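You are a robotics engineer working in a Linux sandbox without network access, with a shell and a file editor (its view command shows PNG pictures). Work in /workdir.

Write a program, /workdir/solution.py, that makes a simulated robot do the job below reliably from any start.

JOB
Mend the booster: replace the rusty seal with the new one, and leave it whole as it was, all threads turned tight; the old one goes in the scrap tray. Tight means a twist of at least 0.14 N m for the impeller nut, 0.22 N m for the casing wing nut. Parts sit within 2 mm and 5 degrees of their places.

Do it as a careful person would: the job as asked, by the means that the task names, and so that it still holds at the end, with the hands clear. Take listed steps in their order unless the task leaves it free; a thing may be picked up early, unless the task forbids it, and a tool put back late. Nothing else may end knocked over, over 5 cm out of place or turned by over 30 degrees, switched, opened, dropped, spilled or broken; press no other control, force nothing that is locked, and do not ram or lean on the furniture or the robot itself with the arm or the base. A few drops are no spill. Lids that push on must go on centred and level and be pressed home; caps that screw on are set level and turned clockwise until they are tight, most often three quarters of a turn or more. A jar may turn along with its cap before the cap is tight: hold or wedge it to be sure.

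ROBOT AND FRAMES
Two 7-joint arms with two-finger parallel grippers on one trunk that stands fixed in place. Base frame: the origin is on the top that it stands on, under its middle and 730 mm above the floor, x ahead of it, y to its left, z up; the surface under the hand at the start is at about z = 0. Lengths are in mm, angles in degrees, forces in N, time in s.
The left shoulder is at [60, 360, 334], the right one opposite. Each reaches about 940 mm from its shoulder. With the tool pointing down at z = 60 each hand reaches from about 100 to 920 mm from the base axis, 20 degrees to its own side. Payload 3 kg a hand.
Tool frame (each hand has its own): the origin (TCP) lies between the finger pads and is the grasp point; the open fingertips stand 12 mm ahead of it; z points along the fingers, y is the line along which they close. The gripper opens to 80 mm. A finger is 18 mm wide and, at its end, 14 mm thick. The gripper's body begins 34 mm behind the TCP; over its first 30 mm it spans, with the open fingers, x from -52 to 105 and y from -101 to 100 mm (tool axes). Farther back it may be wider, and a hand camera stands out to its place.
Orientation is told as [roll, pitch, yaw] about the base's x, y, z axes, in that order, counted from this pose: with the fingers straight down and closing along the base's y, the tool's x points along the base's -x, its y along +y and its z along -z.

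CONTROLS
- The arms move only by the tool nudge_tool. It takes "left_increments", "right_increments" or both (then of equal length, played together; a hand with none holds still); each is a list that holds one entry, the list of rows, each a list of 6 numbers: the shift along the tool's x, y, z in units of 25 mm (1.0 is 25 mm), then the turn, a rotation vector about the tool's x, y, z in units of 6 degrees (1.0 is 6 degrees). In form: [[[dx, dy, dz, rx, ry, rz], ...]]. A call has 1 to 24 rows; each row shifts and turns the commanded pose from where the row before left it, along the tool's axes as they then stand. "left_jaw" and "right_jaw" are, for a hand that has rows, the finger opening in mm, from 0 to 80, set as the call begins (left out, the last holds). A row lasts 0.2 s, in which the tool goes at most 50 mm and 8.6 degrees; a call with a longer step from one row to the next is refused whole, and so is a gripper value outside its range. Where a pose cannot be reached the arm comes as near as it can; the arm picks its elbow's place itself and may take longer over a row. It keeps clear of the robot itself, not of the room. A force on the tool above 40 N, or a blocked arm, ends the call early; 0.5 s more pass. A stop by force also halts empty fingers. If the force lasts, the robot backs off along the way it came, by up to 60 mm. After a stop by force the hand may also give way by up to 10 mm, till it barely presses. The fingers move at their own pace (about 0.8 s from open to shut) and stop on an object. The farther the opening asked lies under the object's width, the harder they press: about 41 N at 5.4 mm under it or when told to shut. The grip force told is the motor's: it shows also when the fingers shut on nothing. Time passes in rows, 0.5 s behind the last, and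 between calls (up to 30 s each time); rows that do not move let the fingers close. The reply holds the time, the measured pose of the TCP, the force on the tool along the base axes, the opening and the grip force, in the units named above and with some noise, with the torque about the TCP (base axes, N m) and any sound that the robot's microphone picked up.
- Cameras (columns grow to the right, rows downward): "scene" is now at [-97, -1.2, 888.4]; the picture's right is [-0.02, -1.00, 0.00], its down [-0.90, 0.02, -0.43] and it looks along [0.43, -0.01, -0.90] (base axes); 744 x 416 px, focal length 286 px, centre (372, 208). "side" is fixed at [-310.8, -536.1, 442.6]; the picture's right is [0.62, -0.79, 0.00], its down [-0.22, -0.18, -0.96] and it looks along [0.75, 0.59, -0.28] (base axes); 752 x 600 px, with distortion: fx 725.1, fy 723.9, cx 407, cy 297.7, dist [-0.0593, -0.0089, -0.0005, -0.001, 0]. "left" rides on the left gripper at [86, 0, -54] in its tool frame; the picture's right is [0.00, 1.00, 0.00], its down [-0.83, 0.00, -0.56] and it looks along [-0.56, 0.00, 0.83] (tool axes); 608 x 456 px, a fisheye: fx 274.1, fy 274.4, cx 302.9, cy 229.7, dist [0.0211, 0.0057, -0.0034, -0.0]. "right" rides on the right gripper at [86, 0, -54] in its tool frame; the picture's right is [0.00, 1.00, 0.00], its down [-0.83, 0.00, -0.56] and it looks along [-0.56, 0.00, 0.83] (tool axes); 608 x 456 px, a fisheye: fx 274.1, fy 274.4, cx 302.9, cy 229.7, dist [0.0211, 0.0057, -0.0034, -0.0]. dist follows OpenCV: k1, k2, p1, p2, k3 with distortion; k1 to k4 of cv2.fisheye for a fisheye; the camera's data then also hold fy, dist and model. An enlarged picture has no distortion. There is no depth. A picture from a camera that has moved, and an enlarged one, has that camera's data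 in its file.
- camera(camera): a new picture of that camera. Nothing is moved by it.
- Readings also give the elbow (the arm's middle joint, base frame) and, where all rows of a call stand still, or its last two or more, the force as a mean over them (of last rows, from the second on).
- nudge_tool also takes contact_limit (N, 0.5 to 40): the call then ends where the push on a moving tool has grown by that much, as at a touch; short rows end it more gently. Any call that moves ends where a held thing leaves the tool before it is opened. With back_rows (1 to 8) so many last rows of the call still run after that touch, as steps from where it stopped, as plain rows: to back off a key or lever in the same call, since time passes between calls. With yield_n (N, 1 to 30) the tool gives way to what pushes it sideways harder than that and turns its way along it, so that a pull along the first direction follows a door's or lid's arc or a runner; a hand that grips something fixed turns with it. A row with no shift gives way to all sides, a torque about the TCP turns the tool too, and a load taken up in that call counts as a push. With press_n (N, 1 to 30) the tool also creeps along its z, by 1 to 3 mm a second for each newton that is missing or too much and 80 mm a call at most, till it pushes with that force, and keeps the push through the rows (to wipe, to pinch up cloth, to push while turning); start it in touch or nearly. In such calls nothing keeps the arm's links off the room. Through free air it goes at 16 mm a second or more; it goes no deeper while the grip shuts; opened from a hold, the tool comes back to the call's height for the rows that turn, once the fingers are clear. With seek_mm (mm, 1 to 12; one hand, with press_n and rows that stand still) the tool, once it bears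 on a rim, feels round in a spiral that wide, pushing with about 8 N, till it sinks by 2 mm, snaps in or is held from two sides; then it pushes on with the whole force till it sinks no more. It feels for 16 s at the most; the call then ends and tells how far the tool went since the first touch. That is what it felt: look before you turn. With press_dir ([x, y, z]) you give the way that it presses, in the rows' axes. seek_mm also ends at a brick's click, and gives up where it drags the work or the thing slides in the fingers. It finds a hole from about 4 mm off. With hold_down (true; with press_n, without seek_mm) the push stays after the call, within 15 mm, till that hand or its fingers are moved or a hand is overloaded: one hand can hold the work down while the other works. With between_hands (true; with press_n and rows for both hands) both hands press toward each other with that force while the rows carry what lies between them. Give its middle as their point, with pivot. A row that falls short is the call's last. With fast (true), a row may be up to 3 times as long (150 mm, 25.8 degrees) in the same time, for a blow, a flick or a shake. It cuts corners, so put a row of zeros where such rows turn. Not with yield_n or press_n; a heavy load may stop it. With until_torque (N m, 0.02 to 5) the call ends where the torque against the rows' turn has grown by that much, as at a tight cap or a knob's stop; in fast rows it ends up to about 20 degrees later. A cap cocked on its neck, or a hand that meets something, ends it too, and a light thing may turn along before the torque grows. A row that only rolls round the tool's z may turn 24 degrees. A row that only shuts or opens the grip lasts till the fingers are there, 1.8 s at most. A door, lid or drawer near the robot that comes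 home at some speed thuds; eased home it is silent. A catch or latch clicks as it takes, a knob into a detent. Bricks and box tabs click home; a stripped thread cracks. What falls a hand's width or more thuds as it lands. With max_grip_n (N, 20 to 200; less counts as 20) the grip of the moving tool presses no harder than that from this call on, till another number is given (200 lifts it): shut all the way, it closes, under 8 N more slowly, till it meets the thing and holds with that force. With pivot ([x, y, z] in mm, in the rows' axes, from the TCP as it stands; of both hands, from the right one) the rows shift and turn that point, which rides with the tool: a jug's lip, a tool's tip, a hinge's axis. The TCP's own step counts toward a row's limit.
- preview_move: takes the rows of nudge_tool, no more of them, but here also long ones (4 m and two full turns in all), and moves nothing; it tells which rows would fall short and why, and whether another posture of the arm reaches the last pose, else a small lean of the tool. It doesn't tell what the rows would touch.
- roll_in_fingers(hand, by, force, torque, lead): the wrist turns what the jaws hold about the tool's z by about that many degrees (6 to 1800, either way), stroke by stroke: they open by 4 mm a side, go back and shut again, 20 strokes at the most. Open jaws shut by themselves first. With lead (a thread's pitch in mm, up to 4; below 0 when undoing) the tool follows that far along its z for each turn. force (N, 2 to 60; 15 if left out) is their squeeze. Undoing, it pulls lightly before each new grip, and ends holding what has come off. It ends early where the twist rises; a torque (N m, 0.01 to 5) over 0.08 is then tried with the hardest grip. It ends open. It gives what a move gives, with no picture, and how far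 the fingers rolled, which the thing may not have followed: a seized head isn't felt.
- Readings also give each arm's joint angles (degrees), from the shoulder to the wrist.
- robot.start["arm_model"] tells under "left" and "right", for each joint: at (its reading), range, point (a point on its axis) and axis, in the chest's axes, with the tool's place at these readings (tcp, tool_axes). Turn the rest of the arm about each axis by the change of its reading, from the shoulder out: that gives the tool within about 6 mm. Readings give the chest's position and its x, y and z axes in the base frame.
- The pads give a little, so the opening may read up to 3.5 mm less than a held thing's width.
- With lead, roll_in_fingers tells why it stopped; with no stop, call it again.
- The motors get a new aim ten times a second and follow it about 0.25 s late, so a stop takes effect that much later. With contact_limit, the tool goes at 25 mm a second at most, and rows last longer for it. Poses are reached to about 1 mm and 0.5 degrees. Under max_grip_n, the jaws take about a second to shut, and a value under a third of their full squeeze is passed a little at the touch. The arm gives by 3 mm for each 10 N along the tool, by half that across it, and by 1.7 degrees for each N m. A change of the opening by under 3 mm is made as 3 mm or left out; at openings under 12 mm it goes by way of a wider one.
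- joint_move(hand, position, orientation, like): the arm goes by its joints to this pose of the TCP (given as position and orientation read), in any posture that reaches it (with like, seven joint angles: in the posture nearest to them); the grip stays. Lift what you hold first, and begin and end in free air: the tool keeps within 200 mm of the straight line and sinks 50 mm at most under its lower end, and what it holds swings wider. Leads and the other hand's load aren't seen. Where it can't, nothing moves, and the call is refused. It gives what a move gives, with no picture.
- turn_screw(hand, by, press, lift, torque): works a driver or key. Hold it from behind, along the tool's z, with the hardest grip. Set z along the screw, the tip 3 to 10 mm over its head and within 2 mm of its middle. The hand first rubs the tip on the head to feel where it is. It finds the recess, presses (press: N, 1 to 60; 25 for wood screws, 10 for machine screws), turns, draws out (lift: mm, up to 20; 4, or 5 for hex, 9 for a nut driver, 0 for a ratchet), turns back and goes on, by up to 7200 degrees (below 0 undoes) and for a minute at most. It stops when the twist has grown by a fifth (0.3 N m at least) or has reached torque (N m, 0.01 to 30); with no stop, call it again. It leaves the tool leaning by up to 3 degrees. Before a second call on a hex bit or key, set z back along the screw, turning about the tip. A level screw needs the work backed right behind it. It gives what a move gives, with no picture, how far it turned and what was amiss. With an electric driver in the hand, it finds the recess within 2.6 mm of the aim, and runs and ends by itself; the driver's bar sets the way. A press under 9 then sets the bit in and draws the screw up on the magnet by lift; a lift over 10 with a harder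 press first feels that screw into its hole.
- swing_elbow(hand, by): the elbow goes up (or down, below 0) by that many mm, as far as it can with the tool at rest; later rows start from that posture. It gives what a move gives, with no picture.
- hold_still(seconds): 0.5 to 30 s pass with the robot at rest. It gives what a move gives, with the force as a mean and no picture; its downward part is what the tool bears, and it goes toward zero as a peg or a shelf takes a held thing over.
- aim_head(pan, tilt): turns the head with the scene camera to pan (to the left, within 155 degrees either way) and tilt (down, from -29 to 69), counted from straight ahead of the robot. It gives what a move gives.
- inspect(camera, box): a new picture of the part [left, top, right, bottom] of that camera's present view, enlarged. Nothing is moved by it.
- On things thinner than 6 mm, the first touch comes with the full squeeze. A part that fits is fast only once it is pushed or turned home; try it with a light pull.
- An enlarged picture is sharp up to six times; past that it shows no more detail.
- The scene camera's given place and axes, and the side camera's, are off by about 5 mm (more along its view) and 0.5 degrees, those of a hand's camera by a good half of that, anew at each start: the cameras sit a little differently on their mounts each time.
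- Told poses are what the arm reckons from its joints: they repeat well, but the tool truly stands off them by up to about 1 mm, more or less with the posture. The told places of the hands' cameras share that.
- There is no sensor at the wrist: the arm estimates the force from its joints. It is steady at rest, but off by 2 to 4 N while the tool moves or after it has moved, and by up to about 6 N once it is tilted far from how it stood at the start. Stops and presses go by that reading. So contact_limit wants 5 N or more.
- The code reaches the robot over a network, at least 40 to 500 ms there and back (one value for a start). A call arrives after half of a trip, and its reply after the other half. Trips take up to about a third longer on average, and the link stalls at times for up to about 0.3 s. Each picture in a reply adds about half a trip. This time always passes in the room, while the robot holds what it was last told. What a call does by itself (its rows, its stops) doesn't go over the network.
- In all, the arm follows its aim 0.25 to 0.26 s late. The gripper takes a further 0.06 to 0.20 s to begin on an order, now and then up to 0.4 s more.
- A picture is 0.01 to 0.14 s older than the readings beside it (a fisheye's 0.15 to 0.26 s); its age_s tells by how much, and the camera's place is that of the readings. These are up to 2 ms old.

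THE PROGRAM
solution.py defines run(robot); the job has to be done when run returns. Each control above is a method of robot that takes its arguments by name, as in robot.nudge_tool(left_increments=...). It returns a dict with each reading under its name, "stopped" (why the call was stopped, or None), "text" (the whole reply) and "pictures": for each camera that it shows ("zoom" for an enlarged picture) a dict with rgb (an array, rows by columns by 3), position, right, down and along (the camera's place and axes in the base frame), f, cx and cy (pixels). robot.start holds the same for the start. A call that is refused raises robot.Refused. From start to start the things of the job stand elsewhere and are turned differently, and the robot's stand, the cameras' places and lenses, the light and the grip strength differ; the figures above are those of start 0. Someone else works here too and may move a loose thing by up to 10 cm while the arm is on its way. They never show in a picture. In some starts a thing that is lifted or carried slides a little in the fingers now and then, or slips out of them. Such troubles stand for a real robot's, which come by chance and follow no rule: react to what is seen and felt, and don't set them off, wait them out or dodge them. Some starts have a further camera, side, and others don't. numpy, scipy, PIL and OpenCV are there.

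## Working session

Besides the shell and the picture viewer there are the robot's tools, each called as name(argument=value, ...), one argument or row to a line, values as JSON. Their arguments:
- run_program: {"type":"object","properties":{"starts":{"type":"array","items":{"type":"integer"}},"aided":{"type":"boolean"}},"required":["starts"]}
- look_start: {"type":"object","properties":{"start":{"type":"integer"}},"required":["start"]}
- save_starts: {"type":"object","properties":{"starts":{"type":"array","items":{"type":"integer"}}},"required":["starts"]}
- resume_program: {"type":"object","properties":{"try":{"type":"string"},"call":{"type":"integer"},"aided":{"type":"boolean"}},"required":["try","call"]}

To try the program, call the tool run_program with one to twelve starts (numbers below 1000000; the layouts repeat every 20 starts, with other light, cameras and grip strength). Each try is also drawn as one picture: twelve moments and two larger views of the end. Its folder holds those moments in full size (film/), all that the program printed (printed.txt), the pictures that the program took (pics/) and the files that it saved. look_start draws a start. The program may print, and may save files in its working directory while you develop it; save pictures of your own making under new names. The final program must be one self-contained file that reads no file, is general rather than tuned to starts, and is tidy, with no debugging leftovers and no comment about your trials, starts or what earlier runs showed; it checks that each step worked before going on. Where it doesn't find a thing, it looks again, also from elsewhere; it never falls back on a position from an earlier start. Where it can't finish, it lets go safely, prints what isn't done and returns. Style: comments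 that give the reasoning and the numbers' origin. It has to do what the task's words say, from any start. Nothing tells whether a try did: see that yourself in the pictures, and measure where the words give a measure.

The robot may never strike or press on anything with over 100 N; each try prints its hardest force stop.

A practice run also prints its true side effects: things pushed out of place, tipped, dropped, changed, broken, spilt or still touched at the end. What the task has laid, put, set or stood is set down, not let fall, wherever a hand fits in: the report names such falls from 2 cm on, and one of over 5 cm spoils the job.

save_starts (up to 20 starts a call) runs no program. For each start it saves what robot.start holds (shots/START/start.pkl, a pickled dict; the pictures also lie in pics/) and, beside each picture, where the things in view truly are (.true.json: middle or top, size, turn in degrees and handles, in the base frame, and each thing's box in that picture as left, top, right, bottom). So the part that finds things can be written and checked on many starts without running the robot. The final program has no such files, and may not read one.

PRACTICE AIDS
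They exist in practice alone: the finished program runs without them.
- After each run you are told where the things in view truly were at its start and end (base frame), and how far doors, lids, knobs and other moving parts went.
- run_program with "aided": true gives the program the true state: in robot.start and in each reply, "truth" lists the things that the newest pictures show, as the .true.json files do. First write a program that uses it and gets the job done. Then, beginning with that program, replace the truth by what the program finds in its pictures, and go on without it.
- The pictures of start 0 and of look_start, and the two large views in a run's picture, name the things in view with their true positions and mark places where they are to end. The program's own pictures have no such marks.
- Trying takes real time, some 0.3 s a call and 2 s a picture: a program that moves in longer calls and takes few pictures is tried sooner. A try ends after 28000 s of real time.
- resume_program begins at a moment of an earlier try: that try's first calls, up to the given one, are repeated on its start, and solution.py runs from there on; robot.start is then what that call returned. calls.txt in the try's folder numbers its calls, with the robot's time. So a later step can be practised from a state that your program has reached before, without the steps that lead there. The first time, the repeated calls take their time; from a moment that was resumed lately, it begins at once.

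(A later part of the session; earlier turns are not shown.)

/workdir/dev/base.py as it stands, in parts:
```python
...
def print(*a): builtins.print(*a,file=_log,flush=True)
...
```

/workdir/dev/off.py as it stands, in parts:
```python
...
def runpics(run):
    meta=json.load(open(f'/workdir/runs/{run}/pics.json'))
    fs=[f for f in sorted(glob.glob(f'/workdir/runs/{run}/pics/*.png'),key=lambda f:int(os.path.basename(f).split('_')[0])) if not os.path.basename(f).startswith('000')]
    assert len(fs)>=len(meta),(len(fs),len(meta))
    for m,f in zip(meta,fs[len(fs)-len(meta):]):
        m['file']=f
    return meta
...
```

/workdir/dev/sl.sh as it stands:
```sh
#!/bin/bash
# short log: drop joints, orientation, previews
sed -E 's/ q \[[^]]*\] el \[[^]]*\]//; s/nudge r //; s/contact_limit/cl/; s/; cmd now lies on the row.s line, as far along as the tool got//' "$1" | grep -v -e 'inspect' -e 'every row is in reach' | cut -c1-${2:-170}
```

run_program(
  starts=[448,449,450,451,452,453,454,455,456,457,458,459],
  aided=true,
)

```text
start 448: the program ran to its end; ended at 1521 s after 815 calls; force stops 0; side effects: none; picture: runs/058_start448/film.png
truly, at the start (base frame, mm): new seal middle [146.0, -10.0, 8.0], turned 149.0 degrees; blue booster casing middle [293.0, 40.0, 116.0], turned -90.0 degrees; impeller nut middle [305.0, 40.0, 125.0], turned -90.0 degrees; casing wing nut middle [305.0, 98.0, 137.0], turned -90.0 degrees; casing wing nut middle [305.0, -18.0, 137.0], turned -90.0 degrees; scrap tray top [327.0, -103.0, 4.0], turned 70.0 degrees; booster pump leaflet middle [584.0, 97.0, 133.0], turned -83.0 degrees
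truly, at the end (base frame, mm): new seal middle [305.0, 40.0, 90.0], turned 121.0 degrees; blue booster casing middle [294.0, 40.0, 116.0], turned -90.0 degrees; impeller nut middle [305.0, 40.0, 125.0], turned 88.0 degrees; casing wing nut middle [305.0, 98.0, 137.0], turned 62.0 degrees; casing wing nut middle [305.0, -18.0, 137.0], turned -109.0 degrees; rusty seal middle [327.0, -104.0, 12.0], turned -96.0 degrees; scrap tray top [327.0, -103.0, 4.0], turned 70.0 degrees; scrap tray middle [327.0, -103.0, 13.0], turned 70.0 degrees; booster pump leaflet middle [584.0, 97.0, 133.0], turned -83.0 degrees
Trying again: the new seal has slid in the fingers.
The booster is mended.

start 449: the program ran to its end; ended at 1350 s after 840 calls; force stops 1, the hardest at 40 N; side effects: none; picture: runs/058_start449/film.png
truly, at the start (base frame, mm): new seal middle [253.0, 170.0, 8.0], turned -162.0 degrees; blue booster casing middle [243.0, 40.0, 116.0], turned -90.0 degrees; impeller nut middle [255.0, 40.0, 125.0], turned -90.0 degrees; casing wing nut middle [255.0, 98.0, 137.0], turned -90.0 degrees; casing wing nut middle [255.0, -18.0, 137.0], turned -90.0 degrees; scrap tray top [253.0, -102.0, 4.0], turned 93.0 degrees; booster pump leaflet middle [546.0, -22.0, 133.0], turned -89.0 degrees
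truly, at the end (base frame, mm): new seal middle [255.0, 40.0, 90.0], turned 164.0 degrees; blue booster casing middle [244.0, 40.0, 116.0], turned -90.0 degrees; impeller nut middle [255.0, 40.0, 125.0], turned 95.0 degrees; casing wing nut middle [255.0, 98.0, 137.0], turned -145.0 degrees; casing wing nut middle [255.0, -18.0, 137.0], turned -64.0 degrees; rusty seal middle [254.0, -101.0, 12.0], turned -86.0 degrees; scrap tray top [253.0, -102.0, 4.0], turned 93.0 degrees; scrap tray middle [253.0, -102.0, 13.0], turned 93.0 degrees; booster pump leaflet middle [546.0, -22.0, 133.0], turned -89.0 degrees
Trying again: the right wing nut slipped out of the fingers.
The booster is mended.

start 450: the program ran to its end; ended at 1491 s after 797 calls; force stops 1, the hardest at 40 N; side effects: none; picture: runs/058_start450/film.png
truly, at the start (base frame, mm): new seal middle [125.0, 119.0, 8.0], turned -32.0 degrees; blue booster casing middle [243.0, -10.0, 116.0], turned -90.0 degrees; casing wing nut middle [255.0, 48.0, 137.0], turned -90.0 degrees; casing wing nut middle [255.0, -68.0, 137.0], turned -90.0 degrees; scrap tray top [258.0, -160.0, 4.0], turned -36.0 degrees; booster pump leaflet middle [494.0, -47.0, 133.0], turned -83.0 degrees
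truly, at the end (base frame, mm): new seal middle [255.0, -10.0, 90.0], turned -68.0 degrees; blue booster casing middle [244.0, -10.0, 116.0], turned -91.0 degrees; impeller nut middle [255.0, -10.0, 125.0], turned 77.0 degrees; casing wing nut middle [255.0, 48.0, 137.0], turned 56.0 degrees; casing wing nut middle [255.0, -68.0, 137.0], turned -53.0 degrees; rusty seal middle [261.0, -159.0, 12.0], turned 56.0 degrees; scrap tray top [258.0, -160.0, 4.0], turned -36.0 degrees; scrap tray middle [258.0, -160.0, 13.0], turned -36.0 degrees; booster pump leaflet middle [494.0, -47.0, 133.0], turned -83.0 degrees
The booster is mended.

start 451: the program ran to its end; ended at 1241 s after 753 calls; force stops 0; side effects: none; picture: runs/058_start451/film.png
truly, at the start (base frame, mm): new seal middle [138.0, -4.0, 8.0], turned 173.0 degrees; blue booster casing middle [293.0, 40.0, 116.0], turned -90.0 degrees; casing wing nut middle [305.0, 98.0, 137.0], turned -90.0 degrees; casing wing nut middle [305.0, -18.0, 137.0], turned -90.0 degrees; scrap tray top [256.0, -85.0, 4.0], turned -173.0 degrees; booster pump leaflet middle [503.0, -89.0, 133.0], turned -92.0 degrees
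truly, at the end (base frame, mm): new seal middle [305.0, 40.0, 90.0], turned 138.0 degrees; blue booster casing middle [294.0, 40.0, 116.0], turned -91.0 degrees; impeller nut middle [305.0, 40.0, 125.0], turned 86.0 degrees; casing wing nut middle [305.0, 98.0, 137.0], turned -96.0 degrees; casing wing nut middle [305.0, -18.0, 137.0], turned -30.0 degrees; rusty seal middle [258.0, -84.0, 12.0], turned -83.0 degrees; scrap tray top [256.0, -85.0, 4.0], turned -173.0 degrees; scrap tray middle [256.0, -85.0, 13.0], turned -173.0 degrees; booster pump leaflet middle [503.0, -89.0, 133.0], turned -92.0 degrees
The booster is mended.

start 452: the program ran to its end; ended at 818 s after 557 calls; force stops 0; side effects: none; picture: runs/058_start452/film.png
truly, at the start (base frame, mm): new seal middle [105.0, 128.0, 8.0], turned -45.0 degrees; blue booster casing middle [244.0, 90.0, 116.0], turned -90.0 degrees; impeller nut middle [255.0, 90.0, 125.0], turned -90.0 degrees; casing wing nut middle [255.0, 148.0, 137.0], turned -90.0 degrees; casing wing nut middle [255.0, 32.0, 137.0], turned -90.0 degrees; scrap tray top [238.0, -51.0, 4.0], turned 12.0 degrees; booster pump leaflet middle [465.0, -4.0, 133.0], turned -84.0 degrees
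truly, at the end (base frame, mm): new seal middle [255.0, 90.0, 90.0], turned -84.0 degrees; white seal spacer middle [255.0, 90.0, 103.0], turned -90.0 degrees; closed pump impeller middle [135.0, 45.0, 6.0], turned -150.0 degrees; blue booster casing middle [400.0, -355.0, 34.0], turned -20.0 degrees; impeller nut middle [135.0, -46.0, 7.0], turned 0.0 degrees; casing wing nut middle [316.0, 256.0, 10.0], turned -110.0 degrees; casing wing nut middle [526.0, -375.0, 10.0], turned -149.0 degrees; rusty seal middle [238.0, -52.0, 12.0], turned -77.0 degrees; scrap tray top [238.0, -51.0, 4.0], turned 12.0 degrees; scrap tray middle [238.0, -51.0, 13.0], turned 12.0 degrees; booster pump leaflet middle [465.0, -4.0, 133.0], turned -84.0 degrees
Stopped: the impeller couldn't be taken.
Not done: put on the impeller, put on the impeller nut, put on the casing, put on the right wing nut, put on the left wing nut, tighten the right wing nut, tighten the left wing nut, check the scrap tray.

start 453: the program ran to its end; ended at 1276 s after 781 calls; force stops 0; side effects: none; picture: runs/058_start453/film.png
truly, at the start (base frame, mm): new seal middle [240.0, 118.0, 8.0], turned -117.0 degrees; closed pump impeller middle [255.0, -10.0, 113.0], turned -90.0 degrees; blue booster casing middle [243.0, -10.0, 116.0], turned -90.0 degrees; impeller nut middle [255.0, -10.0, 125.0], turned -90.0 degrees; casing wing nut middle [255.0, 48.0, 137.0], turned -90.0 degrees; casing wing nut middle [255.0, -68.0, 137.0], turned -90.0 degrees; scrap tray top [279.0, -159.0, 4.0], turned 53.0 degrees; booster pump leaflet middle [528.0, -110.0, 133.0], turned -91.0 degrees
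truly, at the end (base frame, mm): new seal middle [255.0, -10.0, 90.0], turned -163.0 degrees; closed pump impeller middle [255.0, -10.0, 113.0], turned -91.0 degrees; blue booster casing middle [244.0, -10.0, 116.0], turned -90.0 degrees; impeller nut middle [255.0, -10.0, 125.0], turned 86.0 degrees; casing wing nut middle [255.0, 48.0, 137.0], turned -3.0 degrees; casing wing nut middle [255.0, -68.0, 137.0], turned 22.0 degrees; rusty seal middle [294.0, -157.0, 12.0], turned -67.0 degrees; scrap tray top [279.0, -159.0, 4.0], turned 53.0 degrees; scrap tray middle [279.0, -159.0, 13.0], turned 53.0 degrees; booster pump leaflet middle [528.0, -110.0, 133.0], turned -91.0 degrees
The booster is mended.

start 454: the program ran to its end; ended at 1334 s after 792 calls; force stops 0; side effects: none; picture: runs/058_start454/film.png
truly, at the start (base frame, mm): new seal middle [428.0, 175.0, 8.0], turned -164.0 degrees; blue booster casing middle [293.0, 90.0, 116.0], turned -90.0 degrees; impeller nut middle [305.0, 90.0, 125.0], turned -90.0 degrees; casing wing nut middle [305.0, 148.0, 137.0], turned -90.0 degrees; casing wing nut middle [305.0, 32.0, 137.0], turned -90.0 degrees; scrap tray top [324.0, -66.0, 4.0], turned -126.0 degrees; booster pump leaflet middle [596.0, 168.0, 133.0], turned -97.0 degrees
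truly, at the end (base frame, mm): new seal middle [305.0, 90.0, 90.0], turned -73.0 degrees; blue booster casing middle [294.0, 90.0, 116.0], turned -90.0 degrees; impeller nut middle [305.0, 90.0, 125.0], turned 93.0 degrees; casing wing nut middle [305.0, 148.0, 137.0], turned 42.0 degrees; casing wing nut middle [305.0, 32.0, 137.0], turned -59.0 degrees; rusty seal middle [324.0, -66.0, 12.0], turned -81.0 degrees; scrap tray top [324.0, -66.0, 4.0], turned -126.0 degrees; scrap tray middle [324.0, -66.0, 13.0], turned -126.0 degrees; booster pump leaflet middle [596.0, 168.0, 133.0], turned -97.0 degrees
The booster is mended.

start 455: the program ran to its end; ended at 1686 s after 2138 calls; force stops 0; side effects: none; picture: runs/058_start455/film.png
truly, at the start (base frame, mm): new seal middle [82.0, 62.0, 8.0], turned 88.0 degrees; blue booster casing middle [294.0, 40.0, 116.0], turned -90.0 degrees; impeller nut middle [305.0, 40.0, 125.0], turned -90.0 degrees; casing wing nut middle [305.0, 98.0, 137.0], turned -90.0 degrees; casing wing nut middle [305.0, -18.0, 137.0], turned -90.0 degrees; scrap tray top [271.0, -99.0, 4.0], turned -144.0 degrees; booster pump leaflet middle [488.0, 70.0, 133.0], turned -92.0 degrees
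truly, at the end (base frame, mm): new seal middle [305.0, 40.0, 90.0], turned 22.0 degrees; blue booster casing middle [294.0, 40.0, 116.0], turned -91.0 degrees; impeller nut middle [305.0, 40.0, 125.0], turned 91.0 degrees; casing wing nut middle [305.0, 98.0, 137.0], turned 64.0 degrees; casing wing nut middle [305.0, -18.0, 137.0], turned -54.0 degrees; rusty seal middle [271.0, -99.0, 12.0], turned -84.0 degrees; scrap tray top [271.0, -99.0, 4.0], turned -144.0 degrees; scrap tray middle [271.0, -99.0, 13.0], turned -144.0 degrees; booster pump leaflet middle [488.0, 70.0, 133.0], turned -92.0 degrees
Trying again: the left wing nut slipped out of the fingers.
The booster is mended.

start 456: the program ran to its end; ended at 1210 s after 769 calls; force stops 0; side effects: none; picture: runs/058_start456/film.png
truly, at the start (base frame, mm): new seal middle [313.0, 282.0, 8.0], turned 51.0 degrees; blue booster casing middle [293.0, 140.0, 116.0], turned -90.0 degrees; impeller nut middle [305.0, 140.0, 125.0], turned -90.0 degrees; casing wing nut middle [305.0, 198.0, 137.0], turned -90.0 degrees; casing wing nut middle [305.0, 82.0, 137.0], turned -90.0 degrees; scrap tray top [273.0, 2.0, 4.0], turned -11.0 degrees; booster pump leaflet middle [551.0, 156.0, 133.0], turned -75.0 degrees; scrap tray middle [273.0, 2.0, 13.0], turned -11.0 degrees
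truly, at the end (base frame, mm): new seal middle [305.0, 140.0, 90.0], turned 28.0 degrees; blue booster casing middle [294.0, 140.0, 116.0], turned -90.0 degrees; impeller nut middle [305.0, 140.0, 125.0], turned 93.0 degrees; casing wing nut middle [305.0, 198.0, 137.0], turned 72.0 degrees; casing wing nut middle [305.0, 82.0, 137.0], turned -15.0 degrees; rusty seal middle [274.0, 3.0, 12.0], turned -71.0 degrees; scrap tray top [273.0, 2.0, 4.0], turned -11.0 degrees; scrap tray middle [273.0, 2.0, 13.0], turned -11.0 degrees; booster pump leaflet middle [551.0, 156.0, 133.0], turned -75.0 degrees
The booster is mended.

start 457: the program ran to its end; ended at 1415 s after 773 calls; force stops 2, the hardest at 42 N; side effects: none; picture: runs/058_start457/film.png
truly, at the start (base frame, mm): new seal middle [423.0, -110.0, 8.0], turned -15.0 degrees; blue booster casing middle [293.0, -10.0, 116.0], turned -90.0 degrees; impeller nut middle [305.0, -10.0, 125.0], turned -90.0 degrees; casing wing nut middle [305.0, 48.0, 137.0], turned -90.0 degrees; casing wing nut middle [305.0, -68.0, 137.0], turned -90.0 degrees; scrap tray top [316.0, -159.0, 4.0], turned -130.0 degrees; booster pump leaflet middle [595.0, 47.0, 133.0], turned -82.0 degrees
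truly, at the end (base frame, mm): new seal middle [305.0, -10.0, 90.0], turned 71.0 degrees; blue booster casing middle [294.0, -10.0, 116.0], turned -90.0 degrees; impeller nut middle [305.0, -10.0, 125.0], turned 87.0 degrees; casing wing nut middle [305.0, 48.0, 137.0], turned 58.0 degrees; casing wing nut middle [305.0, -68.0, 137.0], turned -66.0 degrees; rusty seal middle [316.0, -159.0, 12.0], turned -101.0 degrees; scrap tray top [316.0, -159.0, 4.0], turned -130.0 degrees; scrap tray middle [316.0, -159.0, 13.0], turned -130.0 degrees; booster pump leaflet middle [595.0, 47.0, 133.0], turned -82.0 degrees
The booster is mended.

start 458: the program ran to its end; ended at 1425 s after 835 calls; force stops 0; side effects: none; picture: runs/058_start458/film.png
truly, at the start (base frame, mm): new seal middle [103.0, 55.0, 8.0], turned 4.0 degrees; blue booster casing middle [243.0, -10.0, 116.0], turned -90.0 degrees; impeller nut middle [255.0, -10.0, 125.0], turned -90.0 degrees; casing wing nut middle [255.0, 48.0, 137.0], turned -90.0 degrees; casing wing nut middle [255.0, -68.0, 137.0], turned -90.0 degrees; scrap tray top [235.0, -210.0, 4.0], turned -90.0 degrees; booster pump leaflet middle [538.0, -27.0, 133.0], turned -82.0 degrees
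truly, at the end (base frame, mm): new seal middle [255.0, -10.0, 90.0], turned 11.0 degrees; blue booster casing middle [244.0, -10.0, 116.0], turned -90.0 degrees; impeller nut middle [255.0, -10.0, 125.0], turned 88.0 degrees; casing wing nut middle [255.0, 48.0, 137.0], turned 69.0 degrees; casing wing nut middle [255.0, -68.0, 137.0], turned -53.0 degrees; rusty seal middle [248.0, -210.0, 12.0], turned 15.0 degrees; scrap tray top [235.0, -210.0, 4.0], turned -90.0 degrees; scrap tray middle [235.0, -210.0, 13.0], turned -90.0 degrees; booster pump leaflet middle [538.0, -27.0, 133.0], turned -82.0 degrees
Trying again: the spacer slipped out of the fingers.
The booster is mended.

start 459: the program ran to its end; ended at 1519 s after 832 calls; force stops 0; side effects: none; picture: runs/058_start459/film.png
truly, at the start (base frame, mm): new seal middle [406.0, 152.0, 8.0], turned -45.0 degrees; blue booster casing middle [293.0, 40.0, 116.0], turned -90.0 degrees; impeller nut middle [305.0, 40.0, 125.0], turned -90.0 degrees; casing wing nut middle [305.0, 98.0, 137.0], turned -90.0 degrees; casing wing nut middle [305.0, -18.0, 137.0], turned -90.0 degrees; scrap tray top [339.0, -108.0, 4.0], turned 69.0 degrees; booster pump leaflet middle [563.0, 102.0, 133.0], turned -96.0 degrees; scrap tray middle [339.0, -108.0, 13.0], turned 69.0 degrees
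truly, at the end (base frame, mm): new seal middle [305.0, 40.0, 90.0], turned 45.0 degrees; blue booster casing middle [294.0, 40.0, 116.0], turned -90.0 degrees; impeller nut middle [305.0, 40.0, 125.0], turned 91.0 degrees; casing wing nut middle [305.0, 98.0, 137.0], turned 66.0 degrees; casing wing nut middle [305.0, -18.0, 137.0], turned -85.0 degrees; rusty seal middle [340.0, -107.0, 12.0], turned -98.0 degrees; scrap tray top [339.0, -108.0, 4.0], turned 69.0 degrees; scrap tray middle [339.0, -108.0, 13.0], turned 69.0 degrees; booster pump leaflet middle [563.0, 102.0, 133.0], turned -96.0 degrees
The booster is mended.
```

```bash
cd /workdir; bash dev/sl.sh runs/058_start452/log.txt 230 | awk '/STEP install impeller/{f=1} f' | head -50
```

```text
STEP install impeller 441
  #443 t723 3  [255.6, 89.9, 215.3] [0.0, 0.0, 90.0] F [-1.0, -0.3, -2.2] Mz 0.09 op 34.0 g 0.1  
  #445 t725 9  [135.5, 45.2, 214.6] [0.3, 0.0, 30.0] F [0.2, 3.1, -4.0] Mz 0.32 op 34.0 g 0.1  
  #446 t727 swing r 0 hand=right by=200 [135.5, 45.4, 214.9] [0.3, 0.0, 30.1] F [0.2, 1.5, -3.1] Mz 0.3 op 34.0 g 0.2  right hand out of reach, approached as far as the arm can: row 1
FIT fit15 impeller [134.63  46.44   0.   -59.89   0.     0.  ] share 0.98 guess [-0.3  0.7  0.   0.   0.   0. ] true [135.  45.   0. -60.   0.   0.]
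  #450 t729 3 jaw=74.0 [134.5, 46.2, 215.0] [0.3, 0.0, 30.1] F [0.2, 1.5, -3.1] Mz 0.24 op 74.0 g 0.1  
  #451 t730 swing r 0 hand=right by=200 [134.5, 46.2, 215.0] [0.3, 0.0, 30.1] F [0.2, 1.6, -3.1] Mz 0.24 op 74.0 g 0.0  right hand out of reach, approached as far as the arm can: row 1
  #452 t731 4  [134.5, 46.3, 164.7] [0.3, 0.1, 30.1] F [0.2, 1.7, 1.0] Mz 0.27 op 74.0 g 0.1  
  #453 t733 4  [134.3, 46.7, 114.8] [0.3, 0.1, 30.1] F [-0.3, 0.1, 0.8] Mz 0.22 op 74.0 g 0.1  
  #454 t734 4  [134.8, 46.7, 64.3] [0.3, 0.0, 30.1] F [0.1, 1.0, 0.3] Mz 0.28 op 74.0 g 0.1  
FIT fit4 impeller [135.37  45.68   0.   -59.89   0.     0.  ] share 0.16 guess [ 0.7 -0.8  0.   0.   0.   0. ] true [135.  45.   0. -60.   0.   0.]
  #457 t736 5  [134.4, 46.3, 215.3] [0.3, 0.0, 30.1] F [-0.6, -0.2, -0.9] Mz -0.08 op 74.0 g 0.1  
  #458 t737 swing r 0 hand=right by=200 [134.5, 46.4, 215.3] [0.3, 0.0, 30.1] F [-0.5, -0.2, -0.9] Mz -0.09 op 74.0 g 0.0  right hand out of reach, approached as far as the arm can: row 1
  #460 t738 2  [134.5, 46.4, 215.3] [0.3, 0.0, 30.1] F [-0.5, -0.2, -0.9] Mz -0.08 op 74.0 g 0.0  
  #461 t739 swing r 0 hand=right by=200 [134.5, 46.3, 215.3] [0.3, 0.0, 30.1] F [-0.5, -0.2, -0.9] Mz -0.09 op 74.0 g 0.1  right hand out of reach, approached as far as the arm can: row 1
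FIT fit15 impeller [135.01  46.3    0.   -59.89   0.     0.  ] share 0.98 guess [ 0.4 -0.1  0.   0.   0.   0. ] true [135.  45.   0. -60.   0.   0.]
  #465 t741 2 jaw=74.0 [135.4, 46.5, 215.1] [0.3, 0.0, 30.1] F [-0.4, -0.4, -0.4] Mz -0.04 op 74.0 g 0.0  
  #466 t742 swing r 0 hand=right by=200 [135.4, 46.5, 215.2] [0.3, 0.0, 30.1] F [-0.4, -0.4, -0.4] Mz -0.04 op 74.0 g 0.0  right hand out of reach, approached as far as the arm can: row 1
  #467 t743 4  [135.4, 46.1, 165.4] [0.3, 0.1, 30.1] F [-0.5, -0.4, -1.4] Mz 0.12 op 74.0 g 0.1  
  #468 t745 4  [134.9, 46.5, 115.3] [0.3, 0.0, 30.1] F [0.1, 1.7, 0.9] Mz 0.38 op 74.0 g 0.1  
  #469 t746 4  [135.2, 46.3, 65.0] [0.3, 0.0, 30.1] F [0.5, -0.1, -1.5] Mz 0.14 op 74.0 g 0.0  
  #470 t747 swing r 0 hand=right by=200 [135.2, 46.3, 65.1] [0.3, 0.0, 30.1] F [0.5, -0.1, -1.5] Mz 0.14 op 74.0 g 0.0  right hand out of reach, approached as far as the arm can: row 1
FIT fit4 impeller [135.01  45.8    0.   -59.89   0.     0.  ] share 0.23 guess [-0.  -0.5  0.   0.   0.   0. ] true [135.  45.   0. -60.   0.   0.]
  #473 t748 swing r 0 hand=right by=200 [135.2, 46.2, 65.1] [0.3, 0.0, 30.1] F [0.4, -0.1, -1.6] Mz 0.14 op 74.0 g 0.0  right hand out of reach, approached as far as the arm can: row 1
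  #474 t750 5  [135.2, 46.3, 215.1] [0.3, 0.0, 30.1] F [-1.0, 0.2, -0.8] Mz 0.02 op 74.0 g 0.1  
  #475 t751 swing r 0 hand=right by=200 [135.2, 46.2, 215.0] [0.3, 0.0, 30.1] F [-1.0, 0.3, -0.8] Mz 0.03 op 74.0 g 0.1  right hand out of reach, approached as far as the arm can: row 1
  #477 t752 2  [135.2, 46.2, 215.0] [0.3, 0.0, 30.1] F [-1.1, 0.3, -0.7] Mz 0.02 op 74.0 g 0.0  
  #478 t753 swing r 0 hand=right by=200 [135.2, 46.2, 215.0] [0.3, 0.0, 30.1] F [-1.1, 0.3, -0.8] Mz 0.03 op 74.0 g 0.2  right hand out of reach, approached as far as the arm can: row 1
FIT fit15 impeller [134.88  46.46   0.   -59.89   0.     0.  ] share 0.96 guess [-0.1  0.2  0.   0.   0.   0. ] true [135.  45.   0. -60.   0.   0.]
  #482 t755 2 jaw=74.0 [135.3, 46.2, 215.0] [0.3, 0.0, 30.1] F [-1.1, 0.3, -0.8] Mz 0.02 op 74.0 g 0.1  
  #483 t756 swing r 0 hand=right by=200 [135.2, 46.2, 215.0] [0.3, 0.0, 30.1] F [-1.1, 0.3, -0.8] Mz 0.03 op 74.0 g 0.0  right hand out of reach, approached as far as the arm can: row 1
  #484 t757 4  [134.8, 46.9, 164.9] [0.3, 0.1, 30.1] F [-0.5, 0.2, -0.4] Mz 0.38 op 74.0 g 0.1  
  #485 t758 4  [134.5, 46.3, 114.7] [0.3, 0.0, 30.1] F [0.8, 1.6, -0.9] Mz 0.21 op 74.0 g 0.1  
  #486 t760 4  [134.8, 46.7, 64.9] [0.3, 0.0, 30.1] F [-2.0, -0.2, -0.4] Mz 0.26 op 74.0 g 0.0  
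  #487 t761 swing r 0 hand=right by=200 [134.8, 46.7, 65.0] [0.3, 0.0, 30.1] F [-2.0, -0.2, -0.4] Mz 0.26 op 74.0 g 0.1  right hand out of reach, approached as far as the arm can: row 1
FIT fit4 impeller [134.97  46.05   0.   -59.89   0.     0.  ] share 0.17 guess [ 0.1 -0.4  0.   0.   0.   0. ] true [135.  45.   0. -60.   0.   0.]
  #490 t762 swing r 0 hand=right by=200 [134.8, 46.6, 65.0] [0.3, 0.0, 30.1] F [-2.1, -0.2, -0.4] Mz 0.26 op 74.0 g 0.0  right hand out of reach, approached as far as the arm can: row 1
  #491 t764 5  [135.0, 46.2, 215.0] [0.4, 0.0, 30.1] F [0.0, 0.2, -0.7] Mz 0.02 op 74.0 g 0.1  
  #492 t765 swing r 0 hand=right by=200 [135.0, 46.2, 214.9] [0.3, 0.0, 30.1] F [0.0, 0.2, -0.7] Mz 0.01 op 74.0 g 0.0  right hand out of reach, approached as far as the arm can: row 1
  #494 t766 2  [135.0, 46.2, 214.9] [0.3, 0.0, 30.1] F [0.0, 0.2, -0.7] Mz 0.02 op 74.0 g 0.0  
  #495 t767 swing r 0 hand=right by=200 [135.0, 46.2, 214.9] [0.3, 0.0, 30.1] F [0.0, 0.2, -0.8] Mz 0.03 op 74.0 g 0.2  right hand out of reach, approached as far as the arm can: row 1
FIT fit15 impeller [135.01  46.49   0.   -59.89   0.     0.  ] share 0.97 guess [0.1 0.  0.  0.  0.  0. ] true [135.  45.   0. -60.   0.   0.]
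  #499 t769 3 jaw=74.0 [135.0, 46.2, 214.9] [0.3, 0.0, 30.1] F [0.1, 0.2, -0.8] Mz 0.02 op 74.0 g 0.0  
  #500 t770 swing r 0 hand=right by=200 [135.0, 46.2, 214.9] [0.3, 0.0, 30.1] F [0.0, 0.1, -0.8] Mz 0.02 op 74.0 g 0.1  right hand out of reach, approached as far as the arm can: row 1
  #501 t771 4  [135.4, 46.6, 165.2] [0.3, 0.0, 30.1] F [0.1, 0.4, -0.2] Mz 0.32 op 74.0 g 0.1  
  #502 t773 4  [134.3, 46.1, 114.8] [0.3, 0.0, 30.1] F [0.0, 0.2, 0.7] Mz 0.38 op 74.0 g 0.0  
  #503 t774 4  [134.6, 46.9, 64.5] [0.3, 0.0, 30.1] F [0.1, 0.4, 0.6] Mz 0.29 op 74.0 g 0.1  
  #504 t775 swing r 0 hand=right by=200 [134.6, 46.9, 64.7] [0.3, 0.0, 30.1] F [0.1, 0.4, 0.5] Mz 0.29 op 74.0 g 0.0  right hand out of reach, approached as far as the arm can: row 1
FIT fit4 impeller [135.12  46.1    0.   -59.89   0.     0.  ] share 0.18 guess [ 0.1 -0.4  0.   0.   0.   0. ] true [135.  45.   0. -60.   0.   0.]
  #507 t776 swing r 0 hand=right by=200 [134.6, 46.9, 64.6] [0.3, 0.0, 30.1] F [0.1, 0.4, 0.5] Mz 0.29 op 74.0 g 0.1  right hand out of reach, approached as far as the arm can: row 1
```

```bash
cd /workdir && cat src/30_vision.py; sed -n 20,60p dev/off.py; python3 - <<'E'
import sys; sys.path.insert(0,'/workdir/dev')
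from off import *
ms=[m for m in runpics('058_start452') if m.get('kind') in('fit4','fit15') and m['part']=='impeller'][:2]
print([m['file'] for m in ms])
ims=[cv2.resize(cv2.imread(m['file']),(608,456)) for m in ms]
cv2.imwrite('/tmp/v.png',np.hstack(ims))
E
```

```text
# ------------------------------------------------------------------ pictures

BENCH = np.array([330.0, 0.0, 0.0])  # middle of the area that both arms can work in


class View:
    """A picture with its camera.

    `error` is the camera's shift and turn in its own axes, `wood` the bench's tint in that camera.
    """

    def __init__(self, picture, error=np.zeros(6), wood=None):
        self.picture, self.wood = picture, wood
        self.rgb = np.asarray(picture['rgb'], np.float32)
        self.tensors, self.paints = {}, {}
        self.correct(error)

    def correct(self, error):
        told = np.array([self.picture[key] for key in ('right', 'down', 'along')], float).T
        self.place = np.array(self.picture['position'], float) + told @ error[:3]
        self.axes = told @ Rotation.from_rotvec(error[3:], degrees=True).as_matrix()

    def project(self, points):
        x, y, z = np.moveaxis((np.asarray(points, float) - self.place) @ self.axes, -1, 0)
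        lens = self.picture
        if lens.get('model') == 'fisheye':
            off = np.maximum(np.hypot(x, y), 1e-9)
            angle = np.arctan2(off, z)
            scale = angle * np.polyval([*lens['dist'][::-1], 1.0], angle ** 2) / off
        else:
            scale = 1 / np.maximum(z, 1e-3)
        return np.stack([lens['cx'] + lens['f'] * x * scale,
                         lens['cy'] + lens.get('fy', lens['f']) * y * scale], -1)

    def scale(self, point):
        """Pixels per mm at a point."""
        ends = self.project([point, point + self.axes[:, 0]])
        return float(np.linalg.norm(ends[1] - ends[0]))

    def edges(self, blur):
        """Colour structure tensor, scaled so that a step of n grey levels gives n squared."""
        blur = round(max(blur, 0.8), 1)
        if blur not in self.tensors:
            soft = cv2.GaussianBlur(self.rgb, (0, 0), blur)
            gain = math.sqrt(2 * math.pi * (blur ** 2 + 1)) / 8  # Sobel's weights add up to 8
            dx, dy = (cv2.Sobel(soft, cv2.CV_32F, i, 1 - i) * gain for i in (1, 0))
            self.tensors[blur] = np.dstack([(dx * dx).mean(2), (dx * dy).mean(2), (dy * dy).mean(2)])
        return self.tensors[blur]

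    def contrast(self, pixels, normals, blur):
        """Edge strength across and along the given normals."""
        xx, xy, yy = np.moveaxis(sample(self.edges(blur), pixels), -1, 0)
        nx, ny = normals[..., 0], normals[..., 1]
        across = np.maximum(xx * nx * nx + 2 * xy * nx * ny + yy * ny * ny, 0)
        return np.sqrt(across), np.sqrt(np.maximum(xx + yy - across, 0))

    def tints(self):
        """log(R/B), log(R/G) and log brightness: shade changes only the last."""
        logs = np.log(cv2.GaussianBlur(self.rgb, (0, 0), 0.7) + 8)
        return np.dstack([logs[..., 0] - logs[..., 2], logs[..., 0] - logs[..., 1], logs.mean(2)])

    def learn_wood(self):
        """Take the wood's tint from a wide view, in which most of the bench is bare."""
        pixels = self.project(BENCH + grid(330, 10))
        pixels = pixels[((pixels > 0) & (pixels < self.rgb.shape[1::-1])).all(1)]
        tints = sample(self.tints(), pixels[None])[0]
        self.wood = np.median(tints[tints[:, 0] > np.percentile(tints[:, 0], 40)], axis=0)

    def paint(self, colour):
        """A map from 0 to 1 of one colour, judged against the wood so that the cast drops out."""
        if not self.paints:
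            warm, ruddy, light = np.moveaxis(self.tints() - self.wood, -1, 0)

            def ramp(values, start, end):
                return np.clip((values - start) / (end - start), 0, 1)

            # Against wood, log(R/B) is -1.4 on the pump, -0.35 on grey and white and +0.6 on brass;
            # log(R/G) is +0.4 on rust and +1 on the tray.
            blue, red = ramp(warm, -0.7, -1.1), ramp(ruddy, 0.35, 0.65)
            grey = ramp(warm, -0.1, -0.25) * (1 - blue)
            brass = ramp(warm, 0.2, 0.45) * (1 - red)
            self.paints = {'blue': blue, 'red': red, 'grey': grey, 'brass': brass,
                           'white': grey * ramp(light, 0.1, 0.35), 'steel': grey * ramp(light, -0.9, -0.4),
                           'rust': (red + brass) * ramp(ruddy, 0.8, 0.65),
                           'wood': (1 - blue) * (1 - red) * (1 - grey) * (1 - brass)}
        return self.paints[colour]

    def outline(self, strokes):
        """Middles and normals in the picture of short 3-D strokes [..., 2, 3]."""
        ends = self.project(strokes)
        course = ends[..., 1, :] - ends[..., 0, :]
        course /= np.maximum(np.linalg.norm(course, axis=-1, keepdims=True), 1e-9)
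        return ends.mean(-2), course[..., ::-1] * [1, -1]


def meeting_point(views, points):
    """The point nearest to the lines of sight from each view to its point."""
    rays = [(point - view.place) / np.linalg.norm(point - view.place) for view, point in zip(views, points)]
    across = [np.eye(3) - np.outer(ray, ray) for ray in rays]
    return np.linalg.solve(sum(across), sum(each @ point for each, point in zip(across, points)))


def sample(image, pixels):
    pixels = np.clip(pixels, -9, 9999).astype(np.float32)
    return cv2.remap(image, pixels[..., 0], pixels[..., 1], cv2.INTER_LINEAR)


def circle(radius, z, centre=(0.0, 0.0), count=None, arc=(0, 360)):
    """A level circle, or an arc of it, as short strokes."""
    count = count or int(min(16 + 2 * radius, 56) * (arc[1] - arc[0]) / 360)
    angles = np.radians(arc[0] + (np.arange(count)[:, None] + [0.45, 0.55]) * (arc[1] - arc[0]) / count)
    return np.stack([centre[0] + radius * np.cos(angles), centre[1] + radius * np.sin(angles),
                     np.full(angles.shape, float(z))], -1)


def line(start, end, count):
    shares = (np.arange(count)[:, None, None] + np.array([0.45, 0.55])[:, None]) / count
    return np.array(start, float) + shares * (np.array(end, float) - start)


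def polygon(corners, count):
    return np.concatenate([line(corners[i - 1], corner, count) for i, corner in enumerate(corners)])


def rectangle(half_x, half_y, z, count):
    return polygon([(half_x, half_y, z), (-half_x, half_y, z), (-half_x, -half_y, z),
                    (half_x, -half_y, z)], count)


def attitude(where):
    """Axes of a part at [x, y, z, yaw, tilt about base x, tilt about base y]."""
    return Rotation.from_rotvec([where[4], where[5], 0.0], degrees=True).as_matrix() @ spin(where[3])


def lying(foot, axes):
    """The `where` of a part with these axes."""
    slope = math.degrees(math.acos(np.clip(axes[2, 2], -1, 1)))
    tilt = slope * spin(bearing((0, 0), axes[:, 2]))[:2, 1]
    return np.array([*foot, bearing((0, 0), attitude([0, 0, 0, 0, *tilt]).T @ axes[:, 0]), *tilt])


def placed(strokes, where):
    return strokes @ attitude(where).T + where[:3]


def match(view, strokes, reach, blur=1.0):
    """For each stroke the nearest edge within `reach` pixels: its place, normal and weight."""
    middles, normals = view.outline(strokes)
    steps = np.arange(-reach - 0.5, reach + 0.6, 0.5)
    pixels = middles[:, None] + steps[:, None] * normals[:, None]
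    across, along = view.contrast(pixels, normals[:, None], blur)
    before, here, after = across[:, :-2], across[:, 1:-1], across[:, 2:]
    # An edge peaks across the stroke and runs within 27 degrees of it; under 5 levels it is grain.
    peak = (here >= before) & (here > after) & (here > 5) & (here > 2 * along[:, 1:-1])
    merit = peak * here / (here + 15) * np.exp(-0.5 * (steps[1:-1] / reach) ** 2)
    rows, best = np.arange(len(merit)), merit.argmax(1)
    a, b, c = before[rows, best], here[rows, best], after[rows, best]
    shift = steps[1:-1][best] + 0.25 * (a - c) / np.minimum(a - 2 * b + c, -1e-6) * peak[rows, best]
    return middles + shift[:, None] * normals, normals, peak[rows, best] * b / (b + 15)


def misfit(view, strokes, matched):
    found, normals, weights = matched
    return weights * ((view.project(strokes.mean(1)) - found) * normals).sum(1)


def refine(view, strokes, where, freedom):
    """Pull an outline onto the picture's edges.

    Each row of `freedom` is a change of `where` that is to be expected. Returns the pose and the
    share of the outline that lies on an edge.
    """
    def edges_near(there, reach, pixels):
        return match(view, placed(strokes, there), max(reach * view.scale(where[:3]), pixels))

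    def misfits(trial):
        return np.append(misfit(view, placed(strokes, where + trial @ freedom), matched), 0.5 * trial)

    amounts = np.zeros(len(freedom))
    for reach in (1.2, 0.8, 0.5, 0.35):  # mm
        matched = edges_near(where + amounts @ freedom, reach, 1.5)
        amounts = least_squares(misfits, amounts, loss='soft_l1', f_scale=0.5, max_nfev=12).x
    best = where + amounts @ freedom
    return best, float((edges_near(best, 0.3, 1.0)[2] > 0).mean())


def evidence(view, strokes):
    """The share of an outline that lies on edges, among the strokes of its worst direction.

    Counted over all of them, any straight edge would pass for a ring seen from the side.
    """
    _, normals, weights = match(view, strokes, max(0.4 * view.scale(strokes[0, 0]), 1.0))
    directions = [spin(angle)[:2, 0] for angle in range(0, 180, 15)]
    return min(np.average(weights > 0, weights=(normals @ direction) ** 2) for direction in directions)


def agreement(view, strokes, shifts, blur):
    """How well an outline lies on the picture's edges when moved by each shift; `blur` is in mm."""
    middles, normals = strokes.mean(1), view.outline(strokes)[1]
    scale, scores = view.scale(middles.mean(0)), []
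    for some in np.array_split(shifts, 1 + len(shifts) // 4000):  # cv2.remap takes only so many
        across, along = view.contrast(view.project(middles + some[:, None]), normals, blur * scale)
        # Past 20 grey levels an edge counts little more, so that glints don't outvote the outline.
        scores.append((across / (across + 20) - 0.7 * along / (along + 20)).mean(1))
    return np.concatenate(scores)


def search(view, strokes, starts, shifts, blur):
    """The best score of an outline at any start pose moved by any shift, and that pose."""
    scores = np.array([agreement(view, placed(strokes, where), shifts, blur) for where in starts])
    start, shift = np.unravel_index(scores.argmax(), scores.shape)
    return scores.max(), starts[start] + np.append(shifts[shift], [0, 0, 0])


def probe(view, patches, yaws, places):
    """Coarse search by colour. `patches` holds (strokes, colour map) pairs that should agree.

    Returns the product of the patches' mean values at the best place, and that pose.
    """
    best = (-1.0, None)
    for yaw in yaws:
        scores = np.ones(len(places))
        for strokes, image in patches:
            points = strokes.mean(1) @ spin(yaw).T
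            scores *= np.concatenate([sample(image, view.project(points + some[:, None])).mean(1)
                                      for some in np.array_split(places, 1 + len(places) // 4000)])
        if scores.max() > best[0]:
            best = (float(scores.max()), np.array([*places[scores.argmax()], yaw, 0, 0]))
    return best


def grid(reach, step):
    """Level shifts that fill a disc."""
    ticks = np.arange(-math.floor(reach / step), math.floor(reach / step) + 1) * step
    x, y = np.meshgrid(ticks, ticks)
    return np.stack([x, y, 0 * x], -1)[np.hypot(x, y) <= reach]


def calibrate(views, strokes, where):
    """The hand camera's mounting error and a fixed part's pose, from views all round that part."""
    def unpack(values):
        for view in views:
            view.correct(values[:6])
        return where + [values[6], values[7], 0, values[8], 0, 0]

    expected = np.array([3, 3, 5, 0.3, 0.3, 0.3, 9, 9, 9])  # the mount's stated tolerance
    values = np.zeros(9)
    for reach in (12.0, 2.0, 0.0, 0.0):
        here = unpack(values)
        matches = []
        for view in views:
            # At first the views disagree by millimetres, so each finds the part on its own.
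            own = here
            if reach:
                own = search(view, strokes, [here], grid(reach, 0.5), 0.5)[1]
                own = refine(view, strokes, own, np.diag([1, 1, 2, 1, 0, 0])[:4])[0]
            matches.append(match(view, placed(strokes, own), max(0.4 * view.scale(here[:3]), 1.5)))

        def misfits(trial):
            outline = placed(strokes, unpack(trial))
            return np.concatenate([trial / expected]
                                  + [misfit(v, outline, m) for v, m in zip(views, matches)])

        values = least_squares(misfits, values, loss='soft_l1', f_scale=0.5, max_nfev=25).x
    shares = [(m[2] > 0).mean() for m in matches]
    return values[:6], unpack(values), shares


class HandCamera:
    """The camera on a hand, with what has been learnt about it."""

    def __init__(self, robot, arm):
        self.robot, self.arm = robot, arm
        self.lens = robot.start['pictures'][arm.side]
        self.mount = {key: arm.axes.T @ self.lens[key] for key in ('right', 'down', 'along')}
        self.offset = arm.axes.T @ (self.lens['position'] - arm.position)
        self.error, self.wood = np.zeros(6), None

    def learn_wood(self):
        view = View(self.robot.camera(camera=self.arm.side)['pictures'][self.arm.side])
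        view.learn_wood()
        self.wood = view.wood

    def look(self, point, radius):
        """An enlarged picture of what lies within `radius` of a point."""
        now = {key: self.arm.axes @ axis for key, axis in self.mount.items()}
        now['position'] = self.arm.position + self.arm.axes @ self.offset
        whole = View({**self.lens, **now}, self.error)
        size = np.array(whole.rgb.shape[1::-1], float)
        half = min(self.lens['f'] * radius / np.linalg.norm(point[:3] - whole.place), size[1] / 2)
        middle = np.clip(whole.project(point[:3]), half, size - half)
        reply = self.robot.inspect(camera=self.arm.side, box=np.append(middle - half, middle + half).tolist())
        return View(reply['pictures']['zoom'], self.error, self.wood)
    c=(mid.min(0)+mid.max(0))/2;half=half or (mid.max(0)-mid.min(0)).max()*0.62
    k=out/(2*half);M=np.array([[k,0,-k*(c[0]-half)],[0,k,-k*(c[1]-half)]])
    im=cv2.warpAffine(view.rgb.astype(np.uint8)[:,:,::-1].copy(),M,(out,out),flags=cv2.INTER_CUBIC)
    for i,p in enumerate(mid@M[:,:2].T+M[:,2]):
        cv2.circle(im,(int(p[0]*16),int(p[1]*16)),20,(0,255,0) if weights is None or weights[i]>0 else (0,0,255),-1,cv2.LINE_AA,4)
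    return im
def sheet(ims,n,out='/tmp/m1.png',labels=None):
    H=max(i.shape[0] for i in ims);W=max(i.shape[1] for i in ims);R=(len(ims)+n-1)//n
    M=np.zeros((R*H,n*W,3),np.uint8)
    for k,i in enumerate(ims):
        y,x=k//n*H,k%n*W;M[y:y+i.shape[0],x:x+i.shape[1]]=i
        if labels: cv2.putText(M,str(labels[k]),(x+3,y+14),0,0.5,(0,255,255),1)
    cv2.imwrite(out,M)
def tune(obs,build,p,reach=0.4):
    """obs: [(view,where)], build(p)->strokes"""
    p=np.array(p,float)
    for it in range(2):
        ms=[match(v,placed(build(p),w),max(reach*v.scale(w[:3]),1.5)) for v,w in obs]
        p0=p.copy()
        p=least_squares(lambda q:np.concatenate([(q-p0)*2]+[misfit(v,placed(build(q),w),m) for (v,w),m in zip(obs,ms)]),p,loss='soft_l1',f_scale=.5).x
    return p,np.mean([(m[2]>0).mean() for m in ms])
def T0(s):
    d={}
    for t in json.load(open(f'/workdir/shots/{s%20}/pics/000_scene.true.json'))['things']: d.setdefault(t['name'],t)
    return d
def fits(pattern,part,kinds=None):
    out=[]
    for d in sorted(glob.glob('/workdir/runs/'+pattern)):
        if not os.path.exists(d+'/pics.json'): continue
        for m in runpics(os.path.basename(d)):
            if part in m.get('part','-') and (part!='impeller' or m['part']==part) and (kinds is None or m['kind'] in kinds):
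                m['run']=os.path.basename(d);out.append(m)
    return out
def vw(m): return View(pic(m),np.array(m['error']),np.array(m['wood']))
def hough(obs,rs,zs,arc=180,top=12):
    from scipy.ndimage import maximum_filter
    A=np.zeros((len(rs),len(zs)))
    for v,w in obs:
        f=bearing(w,v.place)-w[3]
        for i,r in enumerate(rs):
            S=np.array([placed(circle(r,z,count=48,arc=(f-arc,f+arc)),w) for z in zs])
['/workdir/runs/058_start452/pics/497_zoom.png', '/workdir/runs/058_start452/pics/505_zoom.png']
```

View /tmp/v.png

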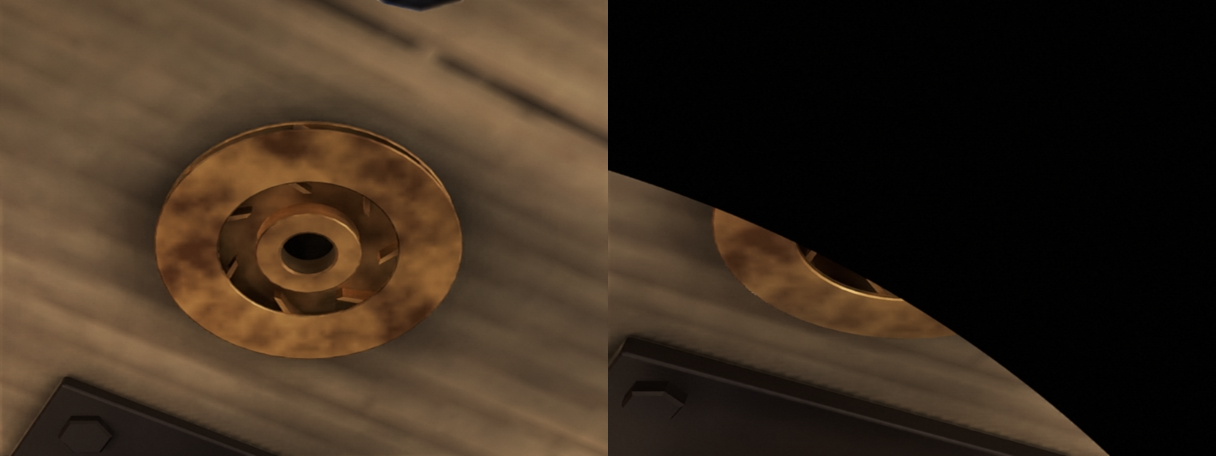

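```bash
cd /workdir && ls runs/058_start452/film | head -20; python3 - <<'E'
import cv2,glob,numpy as np
fs=sorted(glob.glob('/workdir/runs/058_start452/film/*'))
ims=[cv2.imread(f) for f in fs]
print([i.shape for i in ims])
s=cv2.imread('/workdir/start0/pics/000_side.png')
a=ims[10]; a=cv2.resize(a,None,fx=600/a.shape[0],fy=600/a.shape[0])
cv2.imwrite('/tmp/v.png',np.hstack([a,s]))
E
```

```text
00_0s.png
01_30s.png
02_53s.png
03_96s.png
04_140s.png
05_199s.png
06_253s.png
07_360s.png
08_499s.png
09_651s.png
10_725s.png
11_818s.png
[(400, 640, 3), (400, 640, 3), (400, 640, 3), (400, 640, 3), (400, 640, 3), (400, 640, 3), (400, 640, 3), (400, 640, 3), (400, 640, 3), (400, 640, 3), (400, 640, 3), (400, 640, 3)]
```

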